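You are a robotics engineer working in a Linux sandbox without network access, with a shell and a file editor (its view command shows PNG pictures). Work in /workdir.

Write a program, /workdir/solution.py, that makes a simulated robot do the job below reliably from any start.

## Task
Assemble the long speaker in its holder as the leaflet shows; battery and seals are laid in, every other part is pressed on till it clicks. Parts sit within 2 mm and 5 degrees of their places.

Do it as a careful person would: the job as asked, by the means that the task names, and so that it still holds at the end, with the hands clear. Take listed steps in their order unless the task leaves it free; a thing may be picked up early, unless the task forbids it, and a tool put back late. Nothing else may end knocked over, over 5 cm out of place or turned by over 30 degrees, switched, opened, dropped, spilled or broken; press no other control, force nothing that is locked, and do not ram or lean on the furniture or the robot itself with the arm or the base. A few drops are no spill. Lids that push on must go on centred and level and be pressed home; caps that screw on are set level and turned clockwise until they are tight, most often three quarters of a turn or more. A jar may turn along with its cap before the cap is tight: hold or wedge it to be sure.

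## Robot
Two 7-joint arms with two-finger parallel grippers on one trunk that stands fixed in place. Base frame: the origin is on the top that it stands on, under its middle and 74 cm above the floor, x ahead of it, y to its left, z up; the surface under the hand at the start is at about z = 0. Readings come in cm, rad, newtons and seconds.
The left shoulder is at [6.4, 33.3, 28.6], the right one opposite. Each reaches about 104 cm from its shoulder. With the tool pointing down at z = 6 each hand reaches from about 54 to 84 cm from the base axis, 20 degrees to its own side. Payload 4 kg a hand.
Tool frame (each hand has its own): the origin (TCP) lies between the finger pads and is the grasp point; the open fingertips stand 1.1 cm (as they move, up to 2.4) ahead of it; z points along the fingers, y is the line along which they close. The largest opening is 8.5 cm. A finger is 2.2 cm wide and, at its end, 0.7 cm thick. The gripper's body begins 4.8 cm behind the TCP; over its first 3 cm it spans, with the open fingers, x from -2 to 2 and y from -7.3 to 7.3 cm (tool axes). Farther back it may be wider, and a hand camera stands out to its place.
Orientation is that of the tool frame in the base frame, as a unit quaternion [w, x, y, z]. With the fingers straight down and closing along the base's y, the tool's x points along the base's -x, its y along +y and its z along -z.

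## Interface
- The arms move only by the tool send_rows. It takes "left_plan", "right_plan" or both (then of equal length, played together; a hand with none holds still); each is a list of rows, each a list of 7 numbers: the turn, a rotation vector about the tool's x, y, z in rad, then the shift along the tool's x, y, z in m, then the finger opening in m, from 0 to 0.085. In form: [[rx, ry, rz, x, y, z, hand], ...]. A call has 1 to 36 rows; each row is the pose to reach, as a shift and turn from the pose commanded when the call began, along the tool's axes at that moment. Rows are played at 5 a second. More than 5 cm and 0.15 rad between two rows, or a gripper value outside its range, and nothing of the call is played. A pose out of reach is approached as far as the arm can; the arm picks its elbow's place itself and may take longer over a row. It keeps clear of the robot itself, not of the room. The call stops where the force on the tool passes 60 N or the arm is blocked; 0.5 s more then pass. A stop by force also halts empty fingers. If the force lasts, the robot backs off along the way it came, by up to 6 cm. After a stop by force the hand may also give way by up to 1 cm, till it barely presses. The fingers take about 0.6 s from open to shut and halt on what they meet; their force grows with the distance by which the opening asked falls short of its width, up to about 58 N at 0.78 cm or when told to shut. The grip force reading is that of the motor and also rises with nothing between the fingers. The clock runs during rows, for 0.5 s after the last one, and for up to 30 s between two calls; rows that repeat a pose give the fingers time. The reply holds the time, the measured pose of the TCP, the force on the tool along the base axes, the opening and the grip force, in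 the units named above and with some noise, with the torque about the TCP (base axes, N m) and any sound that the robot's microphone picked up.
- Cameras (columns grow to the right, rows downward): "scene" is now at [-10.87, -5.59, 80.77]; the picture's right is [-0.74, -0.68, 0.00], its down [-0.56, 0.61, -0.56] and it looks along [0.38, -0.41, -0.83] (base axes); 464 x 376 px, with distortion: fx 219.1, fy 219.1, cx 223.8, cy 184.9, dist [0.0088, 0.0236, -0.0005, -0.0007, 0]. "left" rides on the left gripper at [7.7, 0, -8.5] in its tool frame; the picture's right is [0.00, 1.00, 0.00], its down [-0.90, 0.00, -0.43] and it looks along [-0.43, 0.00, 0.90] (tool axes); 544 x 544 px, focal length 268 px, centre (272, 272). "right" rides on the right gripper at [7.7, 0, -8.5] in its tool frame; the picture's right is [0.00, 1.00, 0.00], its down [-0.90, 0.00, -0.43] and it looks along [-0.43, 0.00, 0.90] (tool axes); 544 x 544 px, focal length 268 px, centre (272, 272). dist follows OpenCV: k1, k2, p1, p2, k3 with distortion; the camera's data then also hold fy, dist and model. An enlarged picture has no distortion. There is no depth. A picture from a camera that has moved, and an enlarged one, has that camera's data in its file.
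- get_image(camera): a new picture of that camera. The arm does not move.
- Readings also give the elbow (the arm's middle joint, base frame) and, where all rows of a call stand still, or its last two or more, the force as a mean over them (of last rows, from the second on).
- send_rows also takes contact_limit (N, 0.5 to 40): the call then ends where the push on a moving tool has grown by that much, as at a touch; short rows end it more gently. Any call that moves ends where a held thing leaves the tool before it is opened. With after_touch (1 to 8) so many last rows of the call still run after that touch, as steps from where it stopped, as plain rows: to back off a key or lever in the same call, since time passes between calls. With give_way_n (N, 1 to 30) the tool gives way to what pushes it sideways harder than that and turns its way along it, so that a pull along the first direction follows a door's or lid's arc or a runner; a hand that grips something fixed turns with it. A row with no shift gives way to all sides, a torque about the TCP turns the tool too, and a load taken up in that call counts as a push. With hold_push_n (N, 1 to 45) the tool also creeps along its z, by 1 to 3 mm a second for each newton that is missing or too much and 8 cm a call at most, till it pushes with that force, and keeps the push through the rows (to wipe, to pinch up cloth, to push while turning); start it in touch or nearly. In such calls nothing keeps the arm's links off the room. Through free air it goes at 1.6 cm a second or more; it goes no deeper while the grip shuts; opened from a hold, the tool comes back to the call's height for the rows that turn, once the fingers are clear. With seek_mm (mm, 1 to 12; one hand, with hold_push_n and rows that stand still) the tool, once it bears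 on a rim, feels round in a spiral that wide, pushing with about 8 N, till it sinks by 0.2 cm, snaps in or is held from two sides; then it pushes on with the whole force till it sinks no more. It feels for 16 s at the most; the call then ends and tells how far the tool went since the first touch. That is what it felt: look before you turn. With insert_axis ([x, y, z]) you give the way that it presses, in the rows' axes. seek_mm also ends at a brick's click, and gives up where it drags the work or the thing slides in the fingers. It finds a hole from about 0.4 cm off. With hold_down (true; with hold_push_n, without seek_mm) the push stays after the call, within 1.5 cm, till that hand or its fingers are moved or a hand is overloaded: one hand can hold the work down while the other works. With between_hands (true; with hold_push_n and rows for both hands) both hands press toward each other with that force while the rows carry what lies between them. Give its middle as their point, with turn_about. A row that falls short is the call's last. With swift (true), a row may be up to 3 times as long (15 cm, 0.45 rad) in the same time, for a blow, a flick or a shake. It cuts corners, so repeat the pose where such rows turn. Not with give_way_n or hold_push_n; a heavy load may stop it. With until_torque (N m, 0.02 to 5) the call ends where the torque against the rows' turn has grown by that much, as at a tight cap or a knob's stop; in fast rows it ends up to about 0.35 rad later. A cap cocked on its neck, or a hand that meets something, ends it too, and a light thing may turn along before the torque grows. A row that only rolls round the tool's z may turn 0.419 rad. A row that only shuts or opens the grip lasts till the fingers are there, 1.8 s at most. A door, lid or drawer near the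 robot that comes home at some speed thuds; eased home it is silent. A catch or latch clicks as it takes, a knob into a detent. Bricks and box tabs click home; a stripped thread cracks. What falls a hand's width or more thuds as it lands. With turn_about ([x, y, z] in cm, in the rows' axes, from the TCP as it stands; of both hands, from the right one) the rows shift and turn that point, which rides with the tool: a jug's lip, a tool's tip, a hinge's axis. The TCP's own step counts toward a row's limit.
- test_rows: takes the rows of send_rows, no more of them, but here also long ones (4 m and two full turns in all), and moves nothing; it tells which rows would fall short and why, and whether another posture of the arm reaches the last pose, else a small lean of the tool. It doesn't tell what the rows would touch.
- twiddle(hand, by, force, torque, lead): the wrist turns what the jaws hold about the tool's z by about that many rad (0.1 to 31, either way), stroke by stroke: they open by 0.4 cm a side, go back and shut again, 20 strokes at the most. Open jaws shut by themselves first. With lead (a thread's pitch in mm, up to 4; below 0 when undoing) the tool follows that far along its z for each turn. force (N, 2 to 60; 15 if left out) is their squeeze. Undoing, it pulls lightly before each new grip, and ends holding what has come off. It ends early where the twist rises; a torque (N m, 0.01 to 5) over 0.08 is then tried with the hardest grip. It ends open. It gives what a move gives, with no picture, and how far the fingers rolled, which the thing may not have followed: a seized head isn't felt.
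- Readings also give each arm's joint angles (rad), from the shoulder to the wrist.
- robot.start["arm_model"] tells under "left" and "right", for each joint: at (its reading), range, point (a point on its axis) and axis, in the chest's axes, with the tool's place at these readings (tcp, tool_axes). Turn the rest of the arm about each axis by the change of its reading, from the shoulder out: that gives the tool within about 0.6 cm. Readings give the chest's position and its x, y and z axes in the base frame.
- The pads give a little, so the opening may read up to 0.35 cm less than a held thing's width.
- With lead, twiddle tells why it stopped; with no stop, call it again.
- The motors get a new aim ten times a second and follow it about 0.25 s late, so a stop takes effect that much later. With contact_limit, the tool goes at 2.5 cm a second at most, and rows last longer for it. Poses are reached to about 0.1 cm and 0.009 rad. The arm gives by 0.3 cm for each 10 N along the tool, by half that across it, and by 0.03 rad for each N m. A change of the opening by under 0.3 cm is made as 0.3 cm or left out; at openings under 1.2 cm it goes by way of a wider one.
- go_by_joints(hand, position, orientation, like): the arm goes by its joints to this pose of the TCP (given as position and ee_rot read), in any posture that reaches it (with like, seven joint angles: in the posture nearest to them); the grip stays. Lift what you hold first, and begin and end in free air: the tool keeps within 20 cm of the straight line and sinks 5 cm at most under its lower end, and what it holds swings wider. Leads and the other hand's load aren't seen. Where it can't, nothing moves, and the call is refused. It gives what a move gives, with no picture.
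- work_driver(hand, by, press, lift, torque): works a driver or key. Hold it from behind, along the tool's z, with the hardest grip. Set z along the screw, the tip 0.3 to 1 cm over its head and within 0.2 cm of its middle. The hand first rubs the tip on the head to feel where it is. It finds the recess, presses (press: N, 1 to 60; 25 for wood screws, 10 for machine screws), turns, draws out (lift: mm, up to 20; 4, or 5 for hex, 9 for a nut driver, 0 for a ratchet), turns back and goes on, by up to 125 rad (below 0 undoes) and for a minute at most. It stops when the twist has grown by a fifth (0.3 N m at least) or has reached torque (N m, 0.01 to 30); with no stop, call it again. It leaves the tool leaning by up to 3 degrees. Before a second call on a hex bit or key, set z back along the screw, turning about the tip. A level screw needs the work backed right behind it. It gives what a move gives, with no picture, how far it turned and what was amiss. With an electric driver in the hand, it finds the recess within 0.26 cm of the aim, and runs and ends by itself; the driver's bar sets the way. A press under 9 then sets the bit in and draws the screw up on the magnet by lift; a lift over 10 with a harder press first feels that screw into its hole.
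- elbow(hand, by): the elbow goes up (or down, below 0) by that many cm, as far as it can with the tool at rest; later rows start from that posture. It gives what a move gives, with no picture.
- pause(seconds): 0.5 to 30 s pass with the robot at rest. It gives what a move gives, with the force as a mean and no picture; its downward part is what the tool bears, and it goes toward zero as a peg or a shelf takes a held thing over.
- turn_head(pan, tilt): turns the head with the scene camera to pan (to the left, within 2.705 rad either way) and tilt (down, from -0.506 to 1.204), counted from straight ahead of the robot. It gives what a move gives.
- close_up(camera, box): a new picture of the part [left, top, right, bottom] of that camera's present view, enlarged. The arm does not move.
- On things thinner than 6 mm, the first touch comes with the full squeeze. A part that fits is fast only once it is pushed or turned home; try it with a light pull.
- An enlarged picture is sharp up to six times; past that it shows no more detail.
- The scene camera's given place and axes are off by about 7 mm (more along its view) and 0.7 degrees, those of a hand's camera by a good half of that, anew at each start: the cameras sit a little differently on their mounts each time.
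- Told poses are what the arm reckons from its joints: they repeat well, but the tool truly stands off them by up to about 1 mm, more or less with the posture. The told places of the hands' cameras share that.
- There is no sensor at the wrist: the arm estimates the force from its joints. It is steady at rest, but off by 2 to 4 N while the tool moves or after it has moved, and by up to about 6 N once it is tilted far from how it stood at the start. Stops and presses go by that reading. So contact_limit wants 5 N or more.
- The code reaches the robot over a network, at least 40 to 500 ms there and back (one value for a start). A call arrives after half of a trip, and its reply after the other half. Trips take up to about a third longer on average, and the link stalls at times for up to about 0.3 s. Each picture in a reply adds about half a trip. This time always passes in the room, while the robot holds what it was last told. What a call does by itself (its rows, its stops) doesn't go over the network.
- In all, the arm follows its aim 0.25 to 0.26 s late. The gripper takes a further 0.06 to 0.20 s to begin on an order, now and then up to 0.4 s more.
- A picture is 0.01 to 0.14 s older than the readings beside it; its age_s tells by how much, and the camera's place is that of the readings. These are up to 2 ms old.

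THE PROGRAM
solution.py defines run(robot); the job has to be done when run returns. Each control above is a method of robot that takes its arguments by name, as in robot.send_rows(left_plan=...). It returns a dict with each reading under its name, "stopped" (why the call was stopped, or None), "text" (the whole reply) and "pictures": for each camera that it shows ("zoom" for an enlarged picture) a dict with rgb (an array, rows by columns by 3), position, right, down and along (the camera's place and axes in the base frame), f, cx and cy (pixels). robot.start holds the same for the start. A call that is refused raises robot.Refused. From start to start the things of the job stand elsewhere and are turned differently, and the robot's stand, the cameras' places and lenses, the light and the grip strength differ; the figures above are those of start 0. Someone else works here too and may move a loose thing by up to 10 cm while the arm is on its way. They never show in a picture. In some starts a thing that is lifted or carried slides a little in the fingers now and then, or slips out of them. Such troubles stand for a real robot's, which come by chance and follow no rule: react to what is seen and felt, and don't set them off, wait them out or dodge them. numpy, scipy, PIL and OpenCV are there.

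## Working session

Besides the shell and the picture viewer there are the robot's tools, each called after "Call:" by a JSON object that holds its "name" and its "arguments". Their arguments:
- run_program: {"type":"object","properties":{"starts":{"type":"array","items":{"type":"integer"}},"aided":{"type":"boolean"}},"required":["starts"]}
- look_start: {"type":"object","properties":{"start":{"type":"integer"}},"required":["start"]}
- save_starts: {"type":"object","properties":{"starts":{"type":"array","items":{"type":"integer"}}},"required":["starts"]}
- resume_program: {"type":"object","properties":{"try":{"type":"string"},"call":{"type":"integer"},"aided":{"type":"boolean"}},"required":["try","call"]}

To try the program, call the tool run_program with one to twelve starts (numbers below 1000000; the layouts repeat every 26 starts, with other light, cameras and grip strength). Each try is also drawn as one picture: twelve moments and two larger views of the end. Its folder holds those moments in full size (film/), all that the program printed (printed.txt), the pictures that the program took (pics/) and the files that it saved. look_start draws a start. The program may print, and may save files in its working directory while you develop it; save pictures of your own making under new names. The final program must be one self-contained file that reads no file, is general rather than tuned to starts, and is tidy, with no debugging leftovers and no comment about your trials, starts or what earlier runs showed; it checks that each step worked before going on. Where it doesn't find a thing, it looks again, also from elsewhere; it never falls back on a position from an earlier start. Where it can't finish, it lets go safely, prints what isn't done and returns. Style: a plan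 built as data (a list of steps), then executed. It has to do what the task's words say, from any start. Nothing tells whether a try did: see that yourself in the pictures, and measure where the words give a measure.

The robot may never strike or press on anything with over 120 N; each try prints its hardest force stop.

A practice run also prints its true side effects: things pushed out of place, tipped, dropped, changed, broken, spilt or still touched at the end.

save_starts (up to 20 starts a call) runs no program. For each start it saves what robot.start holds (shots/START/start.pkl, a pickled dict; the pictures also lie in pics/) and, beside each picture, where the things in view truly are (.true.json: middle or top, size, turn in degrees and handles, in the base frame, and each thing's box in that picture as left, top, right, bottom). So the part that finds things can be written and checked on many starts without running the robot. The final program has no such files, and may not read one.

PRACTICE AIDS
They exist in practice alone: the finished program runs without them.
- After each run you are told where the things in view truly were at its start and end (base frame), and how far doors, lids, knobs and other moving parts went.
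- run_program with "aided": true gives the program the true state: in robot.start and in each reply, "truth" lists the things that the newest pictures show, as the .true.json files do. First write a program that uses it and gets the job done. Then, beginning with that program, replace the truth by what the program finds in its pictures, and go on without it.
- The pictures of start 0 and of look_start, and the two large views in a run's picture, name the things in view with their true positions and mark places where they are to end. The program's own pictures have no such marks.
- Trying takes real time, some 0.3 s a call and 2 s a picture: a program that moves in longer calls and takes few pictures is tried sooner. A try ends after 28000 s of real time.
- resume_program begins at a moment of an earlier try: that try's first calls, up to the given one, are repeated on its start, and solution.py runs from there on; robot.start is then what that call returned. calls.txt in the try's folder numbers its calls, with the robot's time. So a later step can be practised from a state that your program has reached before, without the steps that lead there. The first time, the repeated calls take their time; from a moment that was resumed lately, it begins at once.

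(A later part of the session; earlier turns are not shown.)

```bash
cd /workdir && cat src/c_vision.py src/f_survey.py
```

```text
# ---------------------------------------------------------------- fitting shapes to pictures

def camera_pose(picture):
    left, _, right = np.linalg.svd(np.c_[picture["right"], picture["down"], picture["along"]])
    return pose(picture["position"], left @ right)


class View:
    """A picture with its camera's pose, and the known (shape, frame) pairs that may hide things in it."""

    def __init__(self, picture, camera, known=()):
        self.rgb, self.camera, self.known, self.mask = picture["rgb"], camera, list(known), None
        self.eye, self.size = camera[:3, 3], np.array(self.rgb.shape[1::-1])
        self.focal, self.centre = picture["f"], np.array([picture["cx"], picture["cy"]]) - 0.5
        self.tone = np.log(cv2.GaussianBlur(self.rgb.astype(np.float32), (0, 0), 0.8) + 20)

    def among(self, things):
        """The same view with more things known."""
        view = copy(self)
        view.known, view.mask = self.known + list(things), None
        return view

    def depth(self, points):
        return np.maximum((points - self.eye) @ self.camera[:3, 2], 1e-3)

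    def project(self, points):
        return self.centre + self.focal * ((points - self.eye) @ self.camera[:3, :2]) / self.depth(points)[..., None]

    def shows(self, points):
        pixels = self.project(points)
        seen = ((pixels > 4) & (pixels < self.size - 5)).all(1)
        for shape, frame in self.known:
            back = inverse(frame)
            seen[seen] = ~shape.hides(carry(back, self.eye), carry(back, points[seen]), 0.06)
        return seen

    def edges(self, shape, frame):
        """The shape's visible edge points, their pixels and the edges' normals in the picture."""
        points, directions = shape.edges_seen(carry(inverse(frame), self.eye))
        points, directions = carry(frame, points), directions @ frame[:3, :3].T
        seen = self.shows(points)
        points, pixels = points[seen], self.project(points[seen])
        tangents = unit(self.project(points + 1e-3 * directions[seen]) - pixels)
        return points, pixels, tangents[:, ::-1] * (-1, 1)

    def unexplained(self, pixels):
        """Which of the pixels are away from the edges of the known things."""
        if self.mask is None:
            self.mask = np.ones(self.tone.shape[:2], np.float32)
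            for shape, frame in self.known:
                points = carry(frame, shape.sketch.edges_seen(carry(inverse(frame), self.eye))[0])
                points = points[self.shows(points + 0.2 * unit(self.eye - points))]
                for pixel, depth in zip(np.rint(self.project(points)).astype(int).tolist(), self.depth(points)):
                    cv2.circle(self.mask, pixel, round(0.16 * self.focal / depth), 0, -1)
        return sample(self.mask, pixels) > 0.5

    def support(self, shape, frame):
        """The normals of the shape's unexplained edge points, how well each is borne out, and their share of all."""
        points, pixels, normals = self.edges(shape, frame)
        fresh = self.unexplained(pixels[None])[0] if len(points) else []
        if sum(fresh) < 6:
            return np.zeros((0, 2)), np.zeros(0), 0.0
        weights = self.nearest_edges(pixels[fresh], normals[fresh], max(0.02 * self.focal / np.median(self.depth(points)), 1))[1]
        return normals[fresh], 3 * weights / (1 + 2 * weights), sum(fresh) / len(shape.edges_seen(carry(inverse(frame), self.eye))[0])

    def evidence(self, shape, frame):
        """How much of the shape the unexplained edges bear out, from 0 to 1, in the direction where that is least."""
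        normals, weights, share = self.support(shape, frame)
        expected = normals.T @ normals + 0.03 * max(len(normals), 1) * np.eye(2)
        return np.linalg.eigvals(np.linalg.solve(expected, (normals.T * weights) @ normals)).real.min() * min(share / 0.6, 1)

    def spot_behind(self, pixel):
        """Where the line of sight through a pixel meets the table or a known thing."""
        ray = self.camera[:3, :3] @ np.r_[(pixel - self.centre) / self.focal, 1]
        points = np.linspace(self.eye, self.eye + ray * self.eye[2] / max(-ray[2], 0.2), 200)[10:]
        inside = np.any([shape.distance(carry(inverse(frame), points)) < 0.2 for shape, frame in self.known], axis=0)
        return points[inside.argmax() if inside.any() else -1]

    def points_at(self, height):
        """For each pixel, the point at that height on its line of sight."""
        pixels = np.stack(np.meshgrid(*map(np.arange, self.size)), axis=-1)
        rays = (pixels - self.centre) / self.focal @ self.camera[:3, :2].T + self.camera[:3, 2]
        return self.eye + rays * (height - self.eye[2]) / rays[..., 2:]

    def apart(self, shape, first, second):
        """How far apart the shape looks in two frames."""
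        points = [carry(frame, shape.corners) for frame in (first, second)]
        pixels = np.linalg.norm(self.project(points[0]) - self.project(points[1]), axis=1)
        return (pixels * self.depth(points[0])).mean() / self.focal

    def nearest_edges(self, pixels, normals, reach):
        """For each pixel, the way along its normal to the likeliest edge, and that edge's weight."""
        span = int(3 * reach) + 3
        steps = np.arange(-span, span + 0.1, 0.5)
        line = pixels[:, None] + steps[:, None] * normals[:, None]
        aside = normals[:, None, ::-1] * (-1, 1)
        profile = np.mean([sample(self.tone, line + k * aside) for k in range(-2, 3)], axis=0)
        slope, steps = np.linalg.norm(profile[:, 4:] - profile[:, :-4], axis=2) / 2, steps[3:-3]
        before, here, after = slope[:, :-2], slope[:, 1:-1], slope[:, 2:]
        weight = (here >= before) * (here > after) * (here > 0.012) * here / (here + 0.06)
        weight = weight * np.exp(-steps ** 2 / (2 * reach ** 2))
        best = np.arange(len(pixels)), weight.argmax(1)
        bend = np.minimum(before[best] - 2 * here[best] + after[best], -1e-9)
        return steps[best[1]] + 0.5 * np.clip(0.5 * (before[best] - after[best]) / bend, -1, 1), weight[best]

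    def agreement(self, shape, frame, pivot, steps, grain):
        """How well the shape's edges lie along those in the picture after each of the pivot's steps."""
        points, _, normals = self.edges(shape, frame)
        if len(points) < 3:
            return np.zeros(len(steps))
        few = slice(None, None, len(points) // 160 + 1)
        local, blur = carry(inverse(pivot), points[few]), grain * self.focal / np.median(self.depth(points))
        moved = carry(pivot, local @ Rotation.from_rotvec(steps[:, 3:]).as_matrix().transpose(0, 2, 1) + steps[:, None, :3])
        pixels = self.project(moved).clip(0, self.size - 1)
        low, high = np.maximum(pixels.min((0, 1)) - 8, 0).astype(int), (pixels.max((0, 1)) + 8).astype(int)
        field = cv2.GaussianBlur(edge_field(self.tone[low[1]:high[1], low[0]:high[0]]), (0, 0), max(blur, 0.5))
        return (sample(field, pixels - low) * doubled(normals[few])).sum(2).mean(1)


def sample(image, pixels):
    return cv2.remap(image, pixels.astype(np.float32), None, cv2.INTER_LINEAR, borderMode=cv2.BORDER_REPLICATE)


def doubled(directions):
    """Directions in a plane with their angles doubled, so that opposite ones are the same."""
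    x, y = directions[..., 0], directions[..., 1]
    return np.stack([x * x - y * y, 2 * x * y], axis=-1)


def edge_field(tone):
    """For each pixel, the doubled normal of the edge through it, as long as the edge is clear (up to 1)."""
    slopes = np.stack([cv2.Sobel(tone, cv2.CV_32F, *order, scale=1 / 8) for order in ((1, 0), (0, 1))], axis=-1)
    strength = np.sqrt((slopes ** 2).sum((2, 3)))
    return doubled(slopes).sum(2) / (strength * (strength + 0.08) + 1e-9)[..., None]


@dataclass
class Fit:
    frame: np.ndarray
    match: float


SCATTER = np.random.default_rng(0).normal(size=(5000, 6))


def find(views, shape, frame, leeway, pivot=None, grain=0.06):
    """The best fit from the frame itself and from the likeliest of many poses round it."""
    pivot = frame if pivot is None else pivot
    steps, starts = SCATTER * leeway, [np.zeros(6)]
    scores = sum(view.agreement(shape, frame, pivot, steps, grain) for view in views)
    for _ in range(3):
        starts.append(steps[scores.argmax()])
        scores[np.linalg.norm((steps - starts[-1]) * (1, 1, 1, 3, 3, 3), axis=1) < 3 * grain] = -1
    return max((fit(views, shape, frame, leeway, pivot, 2 * grain, start) for start in starts), key=lambda found: found.match)


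def fit(views, shape, frame, leeway, pivot=None, reach=0.15, step=(0, 0, 0, 0, 0, 0)):
    """Moves the frame, beginning with the step, till the shape's edges lie on those in the views.

    The leeway tells how far it is likely to move along and about the pivot's axes.
    """
    pivot = frame if pivot is None else pivot
    held, stiffness = inverse(pivot) @ frame, np.diag(1 / np.maximum(leeway, 1e-5) ** 2)
    step, match = np.array(step, float), 0.0
    for width in np.geomspace(reach, 0.02, 5).tolist() + [0.02]:
        now = pivot @ nudge(step)
        rows = np.vstack([edge_rows(view, shape, now @ held, now, width) for view in views])
        if len(rows) < 12:
            return Fit(frame, 0.0)
        slopes, gaps, scales, weights = rows[:, :6], rows[:, 6], rows[:, 7], rows[:, 8]
        change = np.zeros(6)
        for _ in range(4):
            trust = weights / (1 + ((gaps - slopes @ change) / scales) ** 2) * 40 / len(rows) / (scales / 2) ** 2
            change = np.linalg.solve((slopes.T * trust) @ slopes + stiffness, (slopes.T * trust) @ gaps - stiffness @ step)
        step, match = step + change, weights.mean()
    return Fit(pivot @ nudge(step) @ held, match)


def edge_rows(view, shape, frame, pivot, width):
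    """For each edge point: its slopes by a step of the pivot, its gap, the gap's scale and a weight."""
    points, pixels, normals = view.edges(shape, frame)
    if len(points) < 3:
        return np.zeros((0, 9))
    pixel_size = view.depth(points) / view.focal
    reach = max(width / np.median(pixel_size), 1.0)
    gaps, weights = view.nearest_edges(pixels, normals, reach)
    outward = ((pixels - view.centre) * normals).sum(1) / view.focal
    slopes = np.c_[normals, -outward] @ view.camera[:3, :3].T @ pivot[:3, :3]
    return np.c_[slopes, np.cross(carry(inverse(pivot), points), slopes), gaps * pixel_size, reach * pixel_size, weights]


# ---------------------------------------------------------------- finding things on the table

# For each colour: the logarithms of red and of blue over green (up to twice these), their leeway, and green's range.
COLOURS = {"orange": ((0.5, -0.65), 0.4, 40, 230), "red": ((0.6, -0.12), 0.4, 12, 160),
           "blue": ((-0.45, 0.38), 0.42, 30, 230), "green": ((-0.65, -0.45), 0.45, 30, 210),
           "copper": ((0.35, -0.55), 0.5, 25, 261), "black": ((0, -0.03), 0.3, 0, 145),
           "white": ((0, -0.05), 0.27, 90, 261)}
FIRST_OUTLOOKS = [(side, pose((38.3, y, 43.5), turn("z", np.pi) @ DOWN))
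                  for side, y in (("right", -25), ("right", -10), ("left", 10), ("right", -35))]


@cache
def outlooks():
    """Hands and tool poses from which to look over the table."""
    return [(side, pose(SHOULDER[side] * (1, 1, 0) + turn("z", swing) @ (out, 0, height), turn("z", swing + yaw) @ DOWN))
            for side in SHOULDER for swing in np.linspace(-2.1, 2.1, 15)
            for out, height in ((27, 26), (27, 38), (37, 38), (44, 24), (54, 20)) for yaw in (np.pi, 2.1, -2.1, 1.2, -1.2)]


def in_sight(tool, spots, things):
    """How well the camera on a tool at this pose would see each of the spots, from 0 to 1."""
    camera, spots = tool @ MOUNT, spots + 0.5 * UP
    local, rays = carry(inverse(camera), spots), camera[:3, 3] - spots
    worth = (np.abs(local[:, :2]).max(1) < 0.9 * local[:, 2]) * np.clip(55 * rays[:, 2] / (rays ** 2).sum(1), 0, 1) ** 2
    for shape, frame in [(gripper_shape(WIDE_OPEN), tool), *things]:
        back, seen = inverse(frame), worth > 0
        worth[seen] *= ~shape.hides(carry(back, camera[:3, 3]), carry(back, spots[seen]), 0.2)
    return worth


def likely_places(view, shape, turns, spots):
    """Frames on the table among the spots where the view's edges are like those of the shape; the best first."""
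    cell = 0.13 if shape.radius < 6 else 0.3
    low, high = spots[:, :2].min(0) - shape.radius - 1, spots[:, :2].max(0) + shape.radius + 1
    axes = [a + cell * np.arange(fft.next_fast_len(int((b - a) / cell))) for a, b in zip(low, high)]
    cells = np.stack(np.meshgrid(*axes), axis=-1)
    points, directions = shape.edges_seen(1e4 * UP)
    yaws = np.linspace(0, 2 * np.pi / turns, 1 if turns == ROUND else int(min(3 * shape.radius / cell, 72) / turns), endpoint=False)
    levels = np.round(points[:, 2] / 0.7)
    layers = [(here, edge_spectrum(view, np.dstack([cells, np.full(cells.shape[:2], points[here, 2].mean())])))
              for here in (levels == level for level in set(levels)) if here.mean() > 0.15]
    best, best_yaw = np.zeros((2, *cells.shape[:2]))
    for yaw in yaws:
        back = turn("z", -yaw)
        scores = fft.ifft2(sum(field * pattern_spectrum(points[here] @ back / cell, directions[here] @ back, field.shape)
                               for here, field in layers)).real
        best, best_yaw = np.maximum(scores, best), np.where(scores > best, yaw, best_yaw)
    peaks = map(tuple, np.argwhere((best == cv2.dilate(best, np.ones((9, 9)))) & (best > 0.08 * len(points))))
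    frames = [flat_pose(*cells[peak], 0, best_yaw[peak]) for peak in sorted(peaks, key=lambda peak: -best[peak])]
    return [frame for frame in frames if np.linalg.norm(spots - frame[:3, 3], axis=1).min() < 2.2]


def edge_spectrum(view, points):
    """The spectrum of the unexplained edges that the view shows on a flat grid of points."""
    pixels = view.project(points)
    edges = edge_field(sample(view.tone, pixels)) * view.unexplained(pixels)[..., None]
    return fft.fft2(cv2.GaussianBlur(edges, (0, 0), 0.9).view(np.complex64)[..., 0])


def pattern_spectrum(points, directions, size):
    """What to multiply an edge spectrum by, to match it with edges at these points of its grid."""
    pattern = np.zeros(size, np.complex64)
    columns, rows, _ = np.rint(points).astype(int).T
    np.add.at(pattern, (rows, columns), -doubled(directions) @ (1, 1j))
    return fft.fft2(pattern).conj()


def colours_fit(view, shape, frame, may_be_hidden=False):
    """Whether the shape's faces are in view and have their colours, glare aside."""
    eye = carry(inverse(frame), view.eye)
    for colour, points in shape.paint.items():
        points = carry(frame, points[~shape.hides(eye, points)])
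        seen = view.shows(points)
        hidden = seen.sum() <= 0.4 * len(seen)
        if len(points) < 5 or hidden and may_be_hidden:
            continue
        if hidden:
            return False
        red, green, blue = sample(view.rgb, view.project(points[None, seen]))[0].T + 5.0
        hue, leeway, darkest, brightest = COLOURS[colour]
        off = np.linalg.norm(np.log([red / green, blue / green]).T[:, None] - np.outer(np.linspace(1, 2, 9), hue), axis=2)
        if np.mean((off.min(1) < leeway) & (darkest < green) & (green < brightest)) < 0.3:
            return False
    return True


def sightings(view, shape, turns, spots):
    """Fits of the shape to unknown things that the view shows upright on the table; the best borne out first."""
    likely = (frame for frame in likely_places(view, shape, turns, spots)
              if clearance(as_balls(carry(frame, [shape.high[2] * UP])), view.known) > 0.25 and colours_fit(view, shape, frame))
    frames = [fit([view], shape, frame, lying_leeway(turns), reach=0.3).frame for frame in islice(likely, 6)]
    return sorted((Fit(frame, view.evidence(shape, frame)) for frame in frames), key=lambda found: -found.match)


def locate(view, kind, frame):
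    """Fits the kind to what lies upright near the frame, and tells how well the view bears that out."""
    frame = find([view], kind.shape, frame, lying_leeway(kind.turns)).frame
    return Fit(frame, view.evidence(kind.shape, frame))


def recognise(view, kind, place):
    """The best fit of the kind to what lies upright on the table near the place."""
    spots = place * (1, 1, 0) + lattice(*[np.linspace(-0.6, 0.6, 5) * kind.shape.radius] * 2)
    fits = [locate(view, kind, seen.frame @ flat_pose(0, 0, 0, yaw))
            for seen in sightings(view, kind.shape, kind.turns, spots)[:1]
            for yaw in ((0, np.pi) if kind.turns == 1 else (0,))]
    return max(fits, key=lambda found: found.match, default=Fit(pose(place), 0.0))


def lying_leeway(turns):
    """How far a thing on the table may be from where it seems to lie."""
    return 0.3, 0.3, 0.03, 0.003, 0.003, 0.08 * (turns != ROUND)


def lattice(xs, ys):
    return np.array([(x, y, 0) for x in xs for y in ys], float)
```

```bash
cd /workdir && cat src/f_tumbled.py src/g_scene.py
```

```text
# ---------------------------------------------------------------- finding a part that has fallen

PATCH, CELLS_PER_RADIUS = 120, 24


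def odd_places(view):
    """Places where the view shows unexplained edges that run in more than one direction, each with a strength."""
    field = edge_field(view.tone)
    view.unexplained(np.zeros((1, 1, 2)))
    field *= cv2.erode(view.mask, np.ones((3, 3)))[..., None]
    field *= np.linalg.norm(field, axis=2, keepdims=True)
    amount, bias = (cv2.GaussianBlur(part, (0, 0), 9) for part in (np.linalg.norm(field, axis=2), field))
    strength = amount - np.linalg.norm(bias, axis=2)
    peaks = np.argwhere((strength == cv2.dilate(strength, np.ones((21, 21)))) & (strength > 0.04))
    return [(view.spot_behind(peak[::-1]), strength[tuple(peak)]) for peak in peaks]


def texture(tone):
    """The fine detail of a picture's brightness, which soft shadows leave alone, and its hues."""
    light = tone.mean(2, keepdims=True)
    return np.dstack([1.5 * (light[..., 0] - cv2.GaussianBlur(light, (0, 0), 5)), 2.5 * cv2.GaussianBlur(tone - light, (0, 0), 1.5)])


def changes(before, view):
    """Which pixels of the view are unlike what an earlier view from the same place shows there."""
    earlier, kernel = sample(before.tone, before.project(view.points_at(3))), np.ones((3, 3))
    pair = texture(view.tone - np.median(view.tone - earlier, axis=(0, 1))), texture(earlier)
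    beyond = np.max([np.maximum(a - cv2.dilate(b, kernel), cv2.erode(b, kernel) - a) for a, b in (pair, pair[::-1])], axis=(0, 3))
    return np.float32(cv2.GaussianBlur(beyond.clip(0, 0.15), (0, 0), 1.5) > 0.05)


@cache
def aspects(kind):
    """How a kind looks from all sides: each view's axes, edge points and directions; edges that fall together count once."""
    shape, views, result = kind.shape, [], []
    for polar in np.linspace(0, np.pi, 19 if kind.turns == ROUND else 13):
        count = 1 if kind.turns == ROUND else max(4 * round(6 * np.sin(polar)) // kind.turns, 1)
        views += [turn("z", 2 * np.pi * k / count / kind.turns) @ turn("y", polar) for k in range(count)]
    stride, width = int(0.5 * shape.radius / CELLS_PER_RADIUS / shape.spacing) + 1, shape.radius / CELLS_PER_RADIUS
    for axes in views:
        points, directions = (values[::stride] for values in shape.edges_seen(shape.middle + 22 * axes[:, 2]))
        points, directions = (points - shape.middle) @ axes, directions @ axes[:, :2]
        lengths, directions = np.linalg.norm(directions, axis=1), unit(directions)
        nearness = np.exp(-((points[:, None, :2] - points[:, :2]) ** 2).sum(2) / (2 * width ** 2))
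        crowd = (nearness * (directions @ directions.T) ** 2) @ lengths * stride * shape.spacing / (2.5 * width)
        result.append((axes, points, directions * np.sqrt(lengths / np.maximum(crowd, 1))[:, None]))
    return result


def guesses(view, kind, place):
    """Frames near the place, turned any way, in which the kind's edges are like those in the view; the best first."""
    shape, cell, far, scored = kind.shape, kind.shape.radius / CELLS_PER_RADIUS, np.linalg.norm(view.eye - place), []
    spectra = np.array([pattern_spectrum(points * far / (far - points[:, 2:]) / cell, directions, (PATCH, PATCH))
                        / np.linalg.norm(directions) for _, points, directions in aspects(kind)], np.complex64)
    cells = cell * np.stack(np.meshgrid(*[np.arange(PATCH) - PATCH / 2] * 2, [0]), axis=-1)[:, :, 0]
    view, near = copy(view), np.linalg.norm(cells, axis=2) < shape.radius + 0.5
    view.tone = cv2.GaussianBlur(view.tone, (0, 0), 0.3 * cell * view.focal / view.depth(place))
    for roll in np.linspace(0, 2 * np.pi, 48, endpoint=False):
        plane = pose(place, facing(view.eye - place) @ turn("z", roll))
        scores = fft.ifft2(edge_spectrum(view, carry(plane, cells)) * spectra).real[:, near]
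        scored += [(score.max(), plane, cells[near][score.argmax()], aspect[0]) for score, aspect in zip(scores, aspects(kind))]
    chosen = []
    for _, plane, middle, axes in sorted(scored, key=lambda entry: -entry[0]):
        frame = plane @ pose(middle, axes.T) @ pose(-shape.middle)
        if all(angle_between(twin_like(kind, frame, other), other) > 0.4 for other in chosen):
            chosen.append(frame)
            yield frame


def rested(view, shape, frame):
    """The frame moved along the line of sight to the nearest place where the shape rests on something."""
    middle, skin = carry(frame, shape.middle), carry(frame, shape.skin)
    sight = unit(middle - view.eye)
    steps = np.arange(-7, 0.01, 0.07) / -sight[2] - skin[:, 2].min() / sight[2]
    slim = (skin + (middle - skin) * (1, 1, 0) * 0.12 / shape.radius)[::len(skin) // 300 + 1]
    near = [thing for thing in view.known[1:] if clearance(as_balls(middle + np.outer(steps, sight), shape.radius), [thing]) < 0]
    free = np.array([clearance(as_balls(slim + step * sight), near) > -0.05 for step in steps])
    return shifted(frame, min(steps[free & ~np.r_[free[1:], False]], key=abs, default=0) * sight)


def squared(kind, frame):
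    """The frame turned about the part's middle so that those of its axes that are nearly level are quite so."""
    up = frame[2, :3]
    sizes = np.r_[[np.hypot(*up[:2])] * 2, abs(up[2])] if kind.turns == ROUND else np.abs(up)
    nearly_up = frame[:3, :3] @ unit(up * (sizes > 0.33))
    return turned_about(frame, kind.shape.middle, -np.arccos(min(nearly_up[2], 1)) * facing(nearly_up)[:, 1])


def refined(view, shape, frame):
    """Fits the shape to what lies near the frame, however it is turned, and sets it on what is under it."""
    frame = rested(view, shape, frame)
    for depth, swing in ((0.7, 0.12), (0.05, 0.05)):
        middle = carry(frame, shape.middle)
        leeway, pivot = (0.12, 0.12, depth, swing, swing, swing), pose(middle, facing(view.eye - middle))
        frame = rested(view, shape, find([view], shape, frame, leeway, pivot, max(0.02 * shape.radius, 0.05)).frame)
    return frame


def merit(view, shape, frame):
    """How much more speaks for the shape lying in this frame than against it."""
    return (view.support(shape, frame)[1] - 0.35).sum() * shape.spacing * min(view.evidence(shape, frame) / 0.4, 1)


def realigned(view, shape, frame, leeway=(0.2, 0.2, 0.1, 0, 0, 0.06)):
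    """Fits the shape to what lies near the frame, leaning as it does there."""
    frame = rested(view, shape, frame)
    return find([view], shape, frame, leeway, pose(carry(frame, shape.middle))).frame


def right_way_round(view, kind, frame, likely_up):
    """The frame of a domed part or that turned over: a rounded end is shaded differently at its rim, a flat one is not."""
    shape, sight = kind.shape, unit(view.eye - frame[:3, 3])
    away, facing_eye = sorted((frame, turned_over(kind, frame)), key=lambda way: way[:3, 2] @ sight)
    if facing_eye[:3, 2] @ sight < 0.35:
        return max(away, facing_eye, key=lambda way: way[:3, 2] @ likely_up)
    circle = np.array([turn("z", angle)[:, 0] for angle in np.linspace(0, 2 * np.pi, 96, endpoint=False)])
    rings = np.array([(shape.high[0] - inset) * circle + shape.high[2] * UP for inset in (0.45, 0.35, 0.25, 0.08)])
    tones, places = (values.reshape(4, 16, 6, 3).mean(2) for values in (sample(view.tone, view.project(carry(facing_eye, rings))), rings))
    uneven = tones - places @ np.linalg.lstsq(places[:3].reshape(-1, 3), tones[:3].reshape(-1, 3), rcond=None)[0]
    return facing_eye if np.median(np.linalg.norm(uneven[3] - uneven[2], axis=1)) > 0.052 else away


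def identify(view, kind, place, earlier=None, may_be_hidden=True):
    """The best fit of the kind to what lies near the place, however it lies; a square lie is the likelier one.

    An earlier look, as a view and the frame found in it, has its say too.
    """
    shape = kind.shape
    frames = [recognise(view, kind, place).frame, *(refined(view, shape, frame) for frame in islice(guesses(view, kind, place), 7))]
    frames = sorted(frames, key=lambda frame: -merit(view, shape, frame))[:3]
    frames += [realigned(view, shape, earlier[1])] if earlier else []
    squares = [realigned(view, shape, realigned(view, shape, squared(kind, frame)), (0.05, 0.05, 0.01, 0, 0, 0.02))
               for frame in frames]
    merits = np.array([merit(view, shape, frame) for frame in frames + squares])
    if earlier:
        merits += [merit(earlier[0], shape, realigned(earlier[0], shape, frame)) for frame in frames + squares]
    frame = (frames + squares)[np.argmax(merits * np.repeat([1, 1.2], len(frames)))]
    frame = min(ways_up(kind, frame), key=tilt_of)
    if kind.domed:
        frame = right_way_round(view, kind, frame, earlier[1][:3, 2] if earlier else UP)
    return Fit(frame, view.evidence(shape, frame) * colours_fit(view, shape, frame, may_be_hidden))


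# ---------------------------------------------------------------- the plan

@dataclass(frozen=True)
class Step:
    """A part and its seat (x, y, z of its underside) in the shell's frame.

    Once it is less than entry over the seat it is past every edge that could catch it. A part that does not click is
    only laid in; a ring goes over a collar of the given radius.
    """
    name: str
    kind: Kind
    seat: tuple
    entry: float
    free_along: bool = False
    clicks: bool = True
    collar: float = 0.0


PLAN = [
    Step("battery", BATTERY, (-5.0, 0, 1.2), 0.35, clicks=False),
    Step("battery clip", CLIP, (-3.6, 0, 1.9), 0.3, free_along=True),
    Step("board", BOARD, (4.8, 0, 1.8), 0.35),
    Step("module", MODULE, (2.1, 0, 1.96), 0.27, free_along=True),
    Step("baffle", BAFFLE, (0, 0, 4.23), 0.35),
    Step("first seal", SEAL, (-6.6, 0, 5.23), 0.55, clicks=False, collar=1.8),
    Step("second seal", SEAL, (2.8, 0, 5.23), 0.55, clicks=False, collar=1.8),
    Step("first driver", DRIVER, (-6.6, 0, 3.78), 0.45),
    Step("second driver", DRIVER, (2.8, 0, 3.78), 0.45),
    Step("bass disc", DISC, (-1.9, 0, 4.73), 0.3),
    Step("button", BUTTON, (7.6, -1.5, 5.35), 0.4),
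    Step("knob", KNOB, (7.6, 1.1, 5.35), 0.4),
    Step("grille", GRILLE, (-1.9, 0, 5.23), 0.35),
]


@cache
def assembly(steps):
    """The shell with the parts of these steps in their seats."""
    return Shape(0.1, *SHELL.blocks, *(block.moved(*step.seat) for step in steps for block in step.kind.shape.blocks))


@cache
def in_holder(steps):
    return Shape(0.15, *assembly(steps).blocks, *HOLDER.blocks)


# ---------------------------------------------------------------- what lies where

REGRIP_COST, CLEARING_COST = 5.0, 20.0
UPRIGHT = 0.04


@dataclass(eq=False)
class Part:
    """A loose part. One that has fallen keeps the view in which it was found; a doubtful one may be something else.

    One that was seen to be new on the holder needs no second look.
    """
    kind: Kind
    frame: np.ndarray
    view: View = None
    doubtful: bool = False
    on_holder: bool = False
    lost: bool = False

    @property
    def middle(self):
        return carry(self.frame, self.kind.shape.middle)


class Scene:
    """The furniture, the shell with the steps done so far, and the loose parts that have been seen."""

    def __init__(self):
        self.furniture = [(TRUNK, np.eye(4))]
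        self.bench, self.shell = None, None
        self.loose, self.done, self.decoys = [], (), []

    def things(self, without=None):
        built = [] if self.shell is None else [(assembly(self.done), self.shell), (HOLDER, self.shell)]
        return self.furniture + built + [(part.kind.shape, part.frame) for part in self.loose if part is not without]

    def obstacles(self, without):
        """The things as a passing hand takes them: all but the furniture are solid boxes."""
        return self.furniture + [(shape.hull, frame) for shape, frame in self.things(without)[len(self.furniture):]]

    def parts(self, kind):
        return [part for part in self.loose if part.kind is kind]

    def missing(self, kind):
        return sum(step.kind is kind for step in PLAN[len(self.done):]) > len(self.parts(kind))

    def over_shell(self, place):
        return HOLDER.box.outside(carry(inverse(self.shell), place)) < 0

    def move_shell(self, frame):
        for part in self.loose:
            if part.on_holder:
                part.frame = on_table(frame) @ inverse(self.shell) @ part.frame
        self.shell = on_table(frame)

    def align(self, view):
        """Puts the shell where this view shows it, so that what else the view shows fits in with it."""
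        found = find([view], in_holder(self.done), self.shell, (0.25, 0.25, 0.02, 0, 0, 0.003), grain=0.08)
        if found.match > 0.45 and len(view.edges(in_holder(self.done), found.frame)[0]) > 80:
            self.move_shell(found.frame)

    def taken(self, kind, frame):
        """Whether something known lies at the frame that could be mistaken for a part of this kind."""
        seats = [self.shell @ pose(step.seat) for step in self.done if step.kind is kind]
        return any(gap(other, frame) < 1.2 for other in [*seats, *self.decoys, *(part.frame for part in self.loose)])

    def table_spots(self):
        """Places on the table where a part might lie."""
        spots = carry(self.bench, lattice(range(-30, 58, 3), range(-33, 41, 3)))
        fixed = [*self.furniture, (HOLDER, self.shell)]
        return spots[[clearance(np.array([[*spot[:2], 0.5, 0]]), fixed) > 0.2 for spot in spots]]

    def shell_spots(self):
        """Places on the holder and the shell where a part might have fallen, each as high as what is there."""
        spots = lattice(np.arange(-11, 11.1, 2.75), (-4.3, 0, 4.3)) + 0.8 * UP
        for block in assembly(self.done).blocks:
            spots[:, 2] = np.maximum(spots[:, 2], block.top * (block.outside(spots) < 0))
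        return carry(self.shell, spots)

    def free_frames(self, part, lie, room):
        """For each place on the table, the nearest first, the frames in which the part has that much room in that lie."""
        shape, things = part.kind.shape, self.things(part)
        places = carry(self.bench, lattice(range(-24, 41, 4), range(-24, 21, 4)))
        for place in sorted(places, key=lambda place: np.linalg.norm(place - [part.middle, self.shell[:3, 3]], axis=1).sum()):
            if clearance(as_balls([place]), things) > room:
                frames = [flat_pose(*place, yaw) @ lie for yaw in np.arange(0, 2 * np.pi, np.pi / 12)]
                yield [frame for frame in frames if clearance(placed(frame, balls_of(shape)), things) > room]

    def spot_for(self, part, first, lie=np.eye(4), second=None):
        """A frame at which the first hold can lay the part down in that lie, and the second can take it up."""
        things, start = self.things(part), joints_for(first.side, part.frame @ first.tool)
        for frames in chain(self.free_frames(part, lie, 2.8), self.free_frames(part, lie, 1.2)):
            for frame in sorted(frames, key=lambda frame: np.abs(joints_for(first.side, frame @ first.tool) - start).max()):
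                if best_twin(first, [frame], first.grip.width + 1.0, things, 0.8)[0] < 1.5 and (second is None or best_twin(
                        second, twins(part.kind, frame) if tilt_of(lie) < UPRIGHT else [frame],
                        second.grip.width + 1.0, things, 0.8)[0] < 1.5):
                    return frame
        return None

    def round_about(self, part):
        """The things as they hem a part in: the shell is solid from outside, and has thick walls from inside."""
        inside = CAVITY.outside(carry(inverse(self.shell), part.middle)) < 0
        return [*self.things(part), (THICK_WALLS if inside else SHELL.hull, self.shell)]

    def pick_strain(self, hold, part, frames, slack=0.0):
        """Loose things may be brushed aside for a pick, but not the shell or the holder."""
        needed = (-0.03 if self.over_shell(part.middle) else -0.3) - slack
        return best_twin(hold, frames, hold.grip.opening, self.round_about(part), needed)

    def slides(self, part):
        """Level shifts that the part has room for, each with the cost of taking it from there."""
        kind, things = part.kind, self.round_about(part)
        skin = carry(part.frame, kind.shape.skin[::len(kind.shape.skin) // 400 + 1]) + 0.15 * UP
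        touching = min(clearance(as_balls(skin), things), 0) - 0.06
        holds = [hold for hold in grabs(kind, part.frame) if hold.side == "left" and not hold.lean]
        holds = sorted((hold for hold in holds if straddles(kind, part.frame, hold)), key=lambda hold: hold.cost)[:60]
        hands = [(hold.cost, placed(part.frame @ hold.tool, gripper_balls(hold.grip.opening))) for hold in holds]
        for yaw in yaw_of(self.shell) + np.arange(0, 2 * np.pi, np.pi / 8):
            shifts = np.outer(np.arange(0.25, 5.1, 0.25), turn("z", yaw)[:, 0])
            for shift in list(takewhile(lambda shift: clearance(as_balls(skin + shift), things) > touching, shifts))[::-3]:
                yield shift, min((cost + 30 * max(0.2 - clearance(balls + np.r_[shift, 0], things), 0) for cost, balls in hands), default=0)

    def seat_strain(self, hold, step, part, wrist=None):
        if not hold.grip.seats:
            return np.inf, None
        frames = twins(step.kind, self.shell @ pose(step.seat + hold.grip.drop * UP))[:1 if hold.grip.slide else None]
        return best_twin(hold, frames, hold.grip.width + hold.grip.slack, self.things(part), -0.03, wrist)
```

```bash
cd /workdir && sed -n 1,340p src/h_job.py
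```

```text
# ---------------------------------------------------------------- doing the job

ATTEMPTS = 16
LOOKS = 6
POOR_GRIP = 3.5


class Search:
    """Tells where the way into a seat most likely is, given the places where the part caught."""

    def __init__(self, free_along):
        self.spots = np.stack(np.meshgrid(*[np.linspace(-0.4, 0.4, 81)] * 2), axis=-1).reshape(-1, 2)
        self.odds = np.exp(-(self.spots ** 2).sum(1) / (2 * 0.1 ** 2))
        self.window = np.array([np.inf if free_along else 0.055, 0.055])
        self.hops_left = 12 if free_along else 30

    def next_after(self, missed):
        self.hops_left -= 1
        if self.hops_left < 0:
            raise Trouble("it does not go in")
        self.odds *= 1 - 0.95 * np.exp(-(((self.spots - missed) / self.window) ** 4).sum(1))
        return self.spots[self.odds.argmax()]


def wiping_path(centre, radius):
    """Tool poses that sweep the corners of the shut fingertips round a circle, each no lower than at the centre."""
    corners = np.array([(1.1 * x, 0.72 * y, tip_ahead(0)) for x in BOTH for y in BOTH]) @ centre[:3, :3].T
    path = []
    for angle in np.linspace(0, 4 * np.pi, 33):
        places = np.outer(np.arange(0, 2, 0.02), turn("z", angle)[:, 0]) - corners.mean(0) * (1, 1, 0)
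        radii = np.linalg.norm((places[:, None] + corners)[..., :2], axis=2)
        last = (radii.max(1) < min(1.4 + 0.15 * angle, radius)).sum()
        outer = radii[last] > min(1.5, radii[last].max() - 0.3)
        path.append(shifted(centre, places[last] + (corners[:, 2].min() - corners[outer, 2].min()) * UP))
    return path


@dataclass
class Way:
    """A part, the frame of it that a hold is to take, and the spot where it is laid down if not at its seat."""
    cost: float
    part: Part
    frame: np.ndarray
    hold: Hold
    spot: np.ndarray = None


def unfinished(lean, before):
    """The cost of setting a part down at a lean, from which it falls either upright or into another lie."""
    if lean < 0.45:
        return 15 * lean ** 2
    return 10 + 3 * lean + 30 * max(lean - 1.5, 0) if lean < before - 0.5 else 35


class Job:
    def __init__(self, robot):
        self.scene = Scene()
        self.hands = {side: Hand(robot, side) for side in SHOULDER}
        self.hand = None
        self.hold, self.picked_from, self.failed_holds, self.pressed_in_vain = None, None, [], False
        self.spots, self.unseen, self.tried = None, None, []
        self.shell, self.before = None, None

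    # -- moving about

    def travel(self, hand, goal):
        """Takes the hand to the goal: an empty one high and by the joints, a full one along a low line if it can."""
        balls, things = gripper_balls(round(hand.width, 1)), self.scene.obstacles(hand.part)
        if hand.part:
            balls = np.vstack([balls, placed(hand.held, balls_of(hand.part.kind.shape))])
        floor = 26 if self.scene.shell is None else 2.5 if hand.part else 10
        far = np.abs(joints_for(hand.side, goal) - hand.joints).max() > 0.35
        tipping = abs(goal[2, 2] - hand.pose[2, 2]) > 0.3
        swings, glides = [(self.swing, max(floor, 5) + more) for more in (0, 10, 20)], [(self.glide, floor)]
        moves = swings + glides if far and (tipping or not hand.part) else glides + swings
        if not any(move(hand, goal, balls, things, height) for move, height in moves):
            raise Trouble(f"there is no way for the {hand.side} hand")

    @staticmethod
    def glide(hand, goal, balls, things, floor):
        way = route(hand, goal, balls, things, min(floor, max(bottom(tool, balls) for tool in (hand.pose, goal))))
        stops = [way[0], *way, way[-1], goal] if way else []
        for first in range(0, len(stops), 12):
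            hand.lift_elbow()
            try:
                hand.go(*stops[first:first + 12], stride=1.5 if hand.part else 3.0)
            except OutOfReach:
                return False
        return bool(way)

    @staticmethod
    def swing(hand, goal, balls, things, floor):
        start, way = swing_route(hand, goal, balls, things, floor)
        if way and (start[2, 3] > hand.pose[2, 3] or not hand.part and abs(hand.opening - hand.width) > 0.3):
            hand.go(start)
        arrived = bool(way) and all(map(hand.swing_to, way))
        if arrived:
            hand.go(goal)
        return arrived

    def park(self, hand):
        """Folds the arm up, turned away from the other one as far as the room allows."""
        outward = np.sign(SHOULDER[hand.side][1])
        for swing in outward * np.arange(1.3, -0.3, -0.15):
            tool = pose(SHOULDER[hand.side] + turn("z", swing) @ (27, 0, 10), turn("z", swing + np.pi) @ DOWN)
            if room_for(hand.side, tool, gripper_balls(WIDE_OPEN), self.scene.things()) >= 3:
                return self.travel(hand, tool)

    def bring(self, side, opening, goal):
        """Brings the empty hand of that side to the goal, with the other one out of its way."""
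        hand = self.hands[side]
        if self.hand is not hand:
            self.park(self.hands["left" if side == "right" else "right"])
            self.hand = hand
        if hand.mount_error is None:
            hand.calibrate()
        hand.opening = opening
        self.travel(hand, goal)
        return hand

    # -- finding things

    def find_workplace(self):
        """Finds the shell in its holder and the leaflet behind it, then the parts."""
        scene = self.scene
        for side, tool in FIRST_OUTLOOKS:
            overview = self.bring(side, WIDE_OPEN, tool).look_round()
            view, spots = overview.among(scene.things()), lattice(range(6, 61, 3), range(-75, 46, 3))
            for seen in sightings(view, SHELL_IN_HOLDER, 2, spots[view.shows(spots)])[:2]:
                if self.confirm_workplace(view, seen.frame):
                    self.spots = scene.table_spots()
                    self.unseen = np.ones(len(self.spots))
                    return self.take_stock(overview)
        raise Trouble("the holder and the leaflet are not to be seen")

    def confirm_workplace(self, overview, frame):
        scene = self.scene
        view = self.hand.look_at(SHELL_IN_HOLDER, frame, 1, scene.things())
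        holder = find([view], SHELL_IN_HOLDER, frame, (0.3, 0.3, 0.03, 0.002, 0.002, 0.02))
        ways_round = [on_table(holder.frame) @ flat_pose(0, 0, 0, yaw) for yaw in (0, np.pi)]
        bench = max(ways_round, key=lambda way: way[0, 1])
        foot = bench @ pose((0, 23, 0))
        leaflet = find([overview], LEAFLET, leaflet_frame(foot), (3, 1.5, 0.01, 0.002, 0.002, 0.05), foot, 0.3)
        if min(holder.match, leaflet.match) < 0.5:
            return False
        view = view.among([(Shape(9.0, SHELL.blocks[0]), bench)])
        scene.shell = max(ways_round, key=lambda way: fit([view], FITTINGS, way, (0.1, 0.1, 0.03, 0, 0, 0.005)).match)
        scene.bench = bench
        scene.furniture += [(SURROUNDINGS, bench), (LEAFLET, leaflet.frame)]
        return True

    def survey(self, kinds, fallen=None):
        """Looks over the table from one place after another till no part of these kinds is missing."""
        for look in range(LOOKS):
            if (look or not fallen) and not any(map(self.scene.missing, kinds)):
                return
            things, balls = self.scene.things(), gripper_balls(WIDE_OPEN)
            free = [(side, tool) for side, tool in outlooks()
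                    if reaches(side, tool) and room_for(side, tool, balls, things) >= 3]
            worth = [in_sight(tool, self.spots, things) @ self.unseen * (1 if side == self.hand.side else 0.7)
                     for side, tool in free]
            side, tool = free[np.argmax(worth)]
            self.take_stock(self.bring(side, WIDE_OPEN, tool).look_round(), fallen)

    def look_down(self, side, tool):
        view = self.bring(side, WIDE_OPEN, tool).look_at(HOLDER, self.scene.shell, 1)
        self.scene.align(view)
        return view

    def note_holder(self):
        """Keeps a picture of the holder from straight above, so that a part that falls onto it will stand out."""
        scene, things = self.scene, self.scene.things()
        tools = [scene.shell @ pose(26 * UP, turn("z", yaw) @ DOWN @ turn("y", lean)) @ pose(-MOUNT[:3, 3])
                 for yaw in np.arange(0, 2 * np.pi, np.pi / 8) for lean in (0, -0.25, -0.5)]
        tools = [tool for tool in tools if in_sight(tool, carry(scene.shell, HOLDER.corners), []).all()]
        outlook = min(product(SHOULDER, tools), key=lambda pair: strain(*pair, WIDE_OPEN, things, 1.5) + np.abs(
            joints_for(*pair) - self.hands[pair[0]].joints).max() + 5 * (pair[0] != self.hand.side))
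        self.before = outlook, self.look_down(*outlook)

    def search_holder(self, kind):
        """Looks for a part of that kind where the holder looks unlike it did before the step; tells whether one is there."""
        scene, shape, (outlook, before) = self.scene, kind.shape, self.before
        view = self.look_down(*outlook)
        changed, scale = changes(before, view), view.focal / (view.eye[2] - 3)
        on_holder = HOLDER.box.outside(carry(inverse(scene.shell), view.points_at(3))) < 1
        density = cv2.GaussianBlur(changed * on_holder, (0, 0), 0.5 * shape.radius * scale)
        if density.max() < 0.12:
            return False
        places = [view.points_at(level + shape.middle[2]).reshape(-1, 3)[density.argmax()] for level in (1.5, 4.8)]
        close = self.hand.look_at(shape, pose(places[0]), shape.radius, scene.things())
        close.mask = sample(cv2.dilate(changed, np.ones((7, 7))), view.project(close.points_at(3)))
        found = max((identify(close, kind, place) for place in places), key=lambda found: merit(close, shape, found.frame))
        if found.match > 0.3:
            scene.loose.append(Part(kind, found.frame, close, on_holder=True))
        return found.match > 0.3

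    def search_round(self, place, kind):
        """Looks for a part of that kind however it lies, first near the place."""
        scene = self.scene
        self.spots, self.tried = np.vstack([scene.table_spots(), scene.shell_spots()]), []
        self.unseen = 0.03 + np.exp(-(np.linalg.norm(self.spots[:, :2] - place[:2], axis=1) / 10) ** 2)
        self.survey([kind], kind)

    def take_stock(self, overview, fallen=None):
        """Forgets the parts that are gone from the view, and adds the missing ones that it shows."""
        scene = self.scene
        scene.align(overview)
        for part in [part for part in scene.loose if part.view is None]:
            view = overview.among(scene.things(part))
            shown = view.shows(carry(part.frame, part.kind.shape.corners + 0.1 * UP))
            found = locate(view, part.kind, part.frame) if shown.mean() > 0.5 else Fit(part.frame, 0.0)
            if found.match > 0.3:
                part.frame = on_table(found.frame)
            elif shown.all():
                scene.loose.remove(part)
        for kind in sorted(filter(scene.missing, KINDS), key=lambda kind: kind is fallen):
            (self.pick_out_fallen if kind is fallen else self.pick_out_upright)(overview.among(scene.things()), kind)
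        self.unseen *= 1 - 0.9 * in_sight(self.hand.pose, self.spots, scene.things())

    def seen_upright(self, view, kind):
        """The likeliest sightings of a kind that stands on the table."""
        spots = self.spots[view.shows(self.spots + 0.5 * UP) & (self.spots[:, 2] == 0)]
        return [found for found in (sightings(view, kind.shape, kind.turns, spots)[:4] if len(spots) else [])
                if found.match > 0.3 and not self.scene.taken(kind, found.frame)]

    def pick_out_upright(self, view, kind):
        """Takes an enlarged look at each of the likeliest sightings of a kind, and keeps the best ones as parts."""
        scene, looks, seen = self.scene, [], [found.frame for found in self.seen_upright(view, kind)]
        while seen and scene.missing(kind):
            frame, seen = seen[0], [other for other in seen if gap(other, seen[0]) > 1.5]
            looks.append(recognise(self.hand.look_at(kind.shape, frame, 1.5, scene.things()), kind, frame[:3, 3]))
            for found in sorted(looks, key=lambda found: -found.match):
                if found.match > (0.65 if seen else 0.42) and scene.missing(kind) and not scene.taken(kind, found.frame):
                    scene.loose.append(Part(kind, on_table(found.frame), doubtful=found.match < 0.6))

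    def pick_out_fallen(self, view, kind):
        """Takes an enlarged look at the oddest places in the view, and keeps what looks most like the kind."""
        scene, looks = self.scene, []
        fixed, reach = [view.known[0], *scene.furniture], kind.shape.radius
        places = [(carry(found.frame, kind.shape.middle), found.match - 0.45) for found in self.seen_upright(view, kind)]
        places += [(place, strength) for place, strength in odd_places(view) if clearance(as_balls([place]), fixed) > 0.8]
        places = [(place, strength * self.interest(place)) for place, strength in places]
        places = [place for place, interest in sorted(places, key=lambda pair: -pair[1]) if interest > 0]
        while places and len(looks) < 5 and all(found.match < 0.55 for found, _ in looks):
            place, places = places[0], [other for other in places if np.linalg.norm((other - places[0])[:2]) > reach]
            self.tried.append(place)
            close = self.hand.look_at(kind.shape, pose(place), min(1.5 * reach, reach + 2), scene.things())
            found = identify(close, kind, place, may_be_hidden=False)
            looks.append((replace(found, match=found.match * (not scene.taken(kind, found.frame))), close))
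        for found, close in sorted(looks, key=lambda look: -look[0].match)[:1]:
            if found.match > 0.42:
                scene.loose.append(Part(kind, found.frame, close, doubtful=found.match < 0.55))

    def interest(self, place):
        """How likely a place is for what is sought: less so where it has been looked for, and on other parts."""
        gaps = np.linalg.norm(self.spots[:, :2] - place[:2], axis=1)
        covered = clearance(as_balls([place]), [(part.kind.shape, part.frame) for part in self.scene.loose]) < 0.4
        doubts = covered + sum(np.linalg.norm((place - other)[:2]) < 2 for other in self.tried)
        return (gaps.min() < 3) * np.sqrt(self.unseen[gaps.argmin()]) * 0.4 ** doubts

    def sight_shell(self, step, shape, cover):
        """Finds the shell's frame from the shape's edges round the step's seat; tells whether they are to be seen."""
        scene = self.scene
        view = self.hand.look_at(SHELL, scene.shell, 0, [(step.kind.shape, cover)])
        found = find([view], shape, scene.shell, (0.2, 0.2, 0.05, 0.002, 0.002, 0.005), scene.shell @ pose(step.seat))
        if found.match > 0.4:
            self.shell = found.frame
            scene.move_shell(found.frame)
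        return found.match > 0.4

    def sight_seat(self, step):
        """The frame of a part that lies at the step's seat, and how far it is aside and above; none where none does."""
        scene, shape = self.scene, step.kind.shape
        self.hand.set_opening(WIDE_OPEN)
        self.sight_shell(step, (assembly if shape.radius < 6 else in_holder)(scene.done), scene.shell @ pose(step.seat))
        seat = self.shell @ pose(step.seat)
        view = self.hand.look_at(shape, seat, 0.8, [(assembly(scene.done), scene.shell)])
        found = find([view], shape, seat, (0.15, 0.15, 0.15, 0.05, 0.05, 0.03 * (step.kind.turns != ROUND)))
        if found.match < 0.45 or not (colours_fit(view, shape, found.frame) or view.evidence(shape, found.frame) > 0.55):
            return None, np.inf, np.inf
        errors = carry(inverse(seat) @ found.frame, shape.corners * (0.8, 0.8, 0)) - shape.corners * (0.8, 0.8, 0)
        return found.frame, np.linalg.norm(errors[:, :2], axis=1).max(), errors[:, 2].max()

    # -- choosing holds

    def bother(self, hold):
        """What a hold costs wherever it is used: more with the idle hand, and where the like has failed."""
        return hold.cost + 1.5 * (hold.side != self.hand.side) + 1.2 * sum(map(hold.resembles, self.failed_holds)) ** 2

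    def ranked(self, kind, grips, strain_of):
        """The feasible holds with their costs, the cheapest first."""
        costs = {hold: self.bother(hold) + strain_of(hold)[0] for hold in holds_of(kind, grips)}
        return {hold: costs[hold] for hold in sorted(costs, key=costs.get) if costs[hold] < np.inf}

    def ways_to_seat(self, step, part):
        """Ways to pick an upright part: for its seat at once, or to regrip it at a spot."""
        scene, kind = self.scene, part.kind
        picking = self.ranked(kind, kind.grips, lambda hold: scene.pick_strain(hold, part, twins(kind, part.frame)))
        seating = self.ranked(kind, kind.grips, lambda hold: scene.seat_strain(hold, step, part))
        frames = {hold: scene.pick_strain(hold, part, twins(kind, part.frame))[1] for hold in picking}
        ways = [Way(seating[hold] + picking[hold], part, frames[hold], hold) for hold in seating if hold in picking]
        pairs = [(picking[first] + 2 * seating[second] + REGRIP_COST, first, second)
                 for first in list(picking)[:3] for second in list(seating)[:2]]
        for cost, first, second in sorted(pairs, key=lambda pair: pair[0]):
            if all(cost < way.cost for way in ways) and (spot := scene.spot_for(part, first, second=second)) is not None:
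                ways.append(Way(cost, part, frames[first], first, spot))
        return ways

    def ways_to_right(self, part):
        """A way to pick a part however it lies: to turn it towards upright, or to lay it where that can be done.

        On the holder a sure grip matters more than a quick turn.
        """
        scene, kind, frame = self.scene, part.kind, part.frame
        haste = 0.15 if part.on_holder else 1.0
        plans = [(self.bother(hold) + haste * unfinished(lean_of(kind, turned), lean_of(kind, frame)), hold, turned)
                 for hold in grabs(kind, frame) for turned in (turned_up(kind, frame, hold), frame)]
        plans.sort(key=lambda plan: plan[0])
        handiest = next((hold for _, hold, _ in plans if straddles(kind, frame, hold)), None)
        for hopeful in (True, False):
            strains = ((scene.pick_strain(hold, part, [frame])[0], cost, hold, turned) for cost, hold, turned in plans
                       if (turned is not frame) == hopeful and straddles(kind, frame, hold))
            feasible = [(cost + strain + 8 * drop, hold, lie)
                        for strain, cost, hold, turned in islice((entry for entry in strains if entry[0] < np.inf), 25)
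                        for lie, drop in [landing(kind, turned, hold)]]
            for cost, hold, lie in sorted(feasible, key=lambda entry: entry[0])[:4]:
                stuck = lean_of(kind, lie) > max(lean_of(kind, frame) - 0.5, 0.45)
                if (spot := scene.spot_for(part, hold, lie, handiest if stuck else None)) is not None:
                    return [Way(cost + REGRIP_COST, part, frame, hold, spot)]
        return []

    def ways_to_clear(self, part):
        """Ways to take a neighbour away that lies close to the part."""
        scene, ways, balls = self.scene, [], placed(part.frame, balls_of(part.kind.shape))
        for other in scene.loose:
            if other is not part and other.view is None and clearance(balls, [(other.kind.shape, other.frame)]) < 2:
                frames = twins(other.kind, other.frame)
                picking = self.ranked(other.kind, other.kind.grips, lambda hold: scene.pick_strain(hold, other, frames))
```

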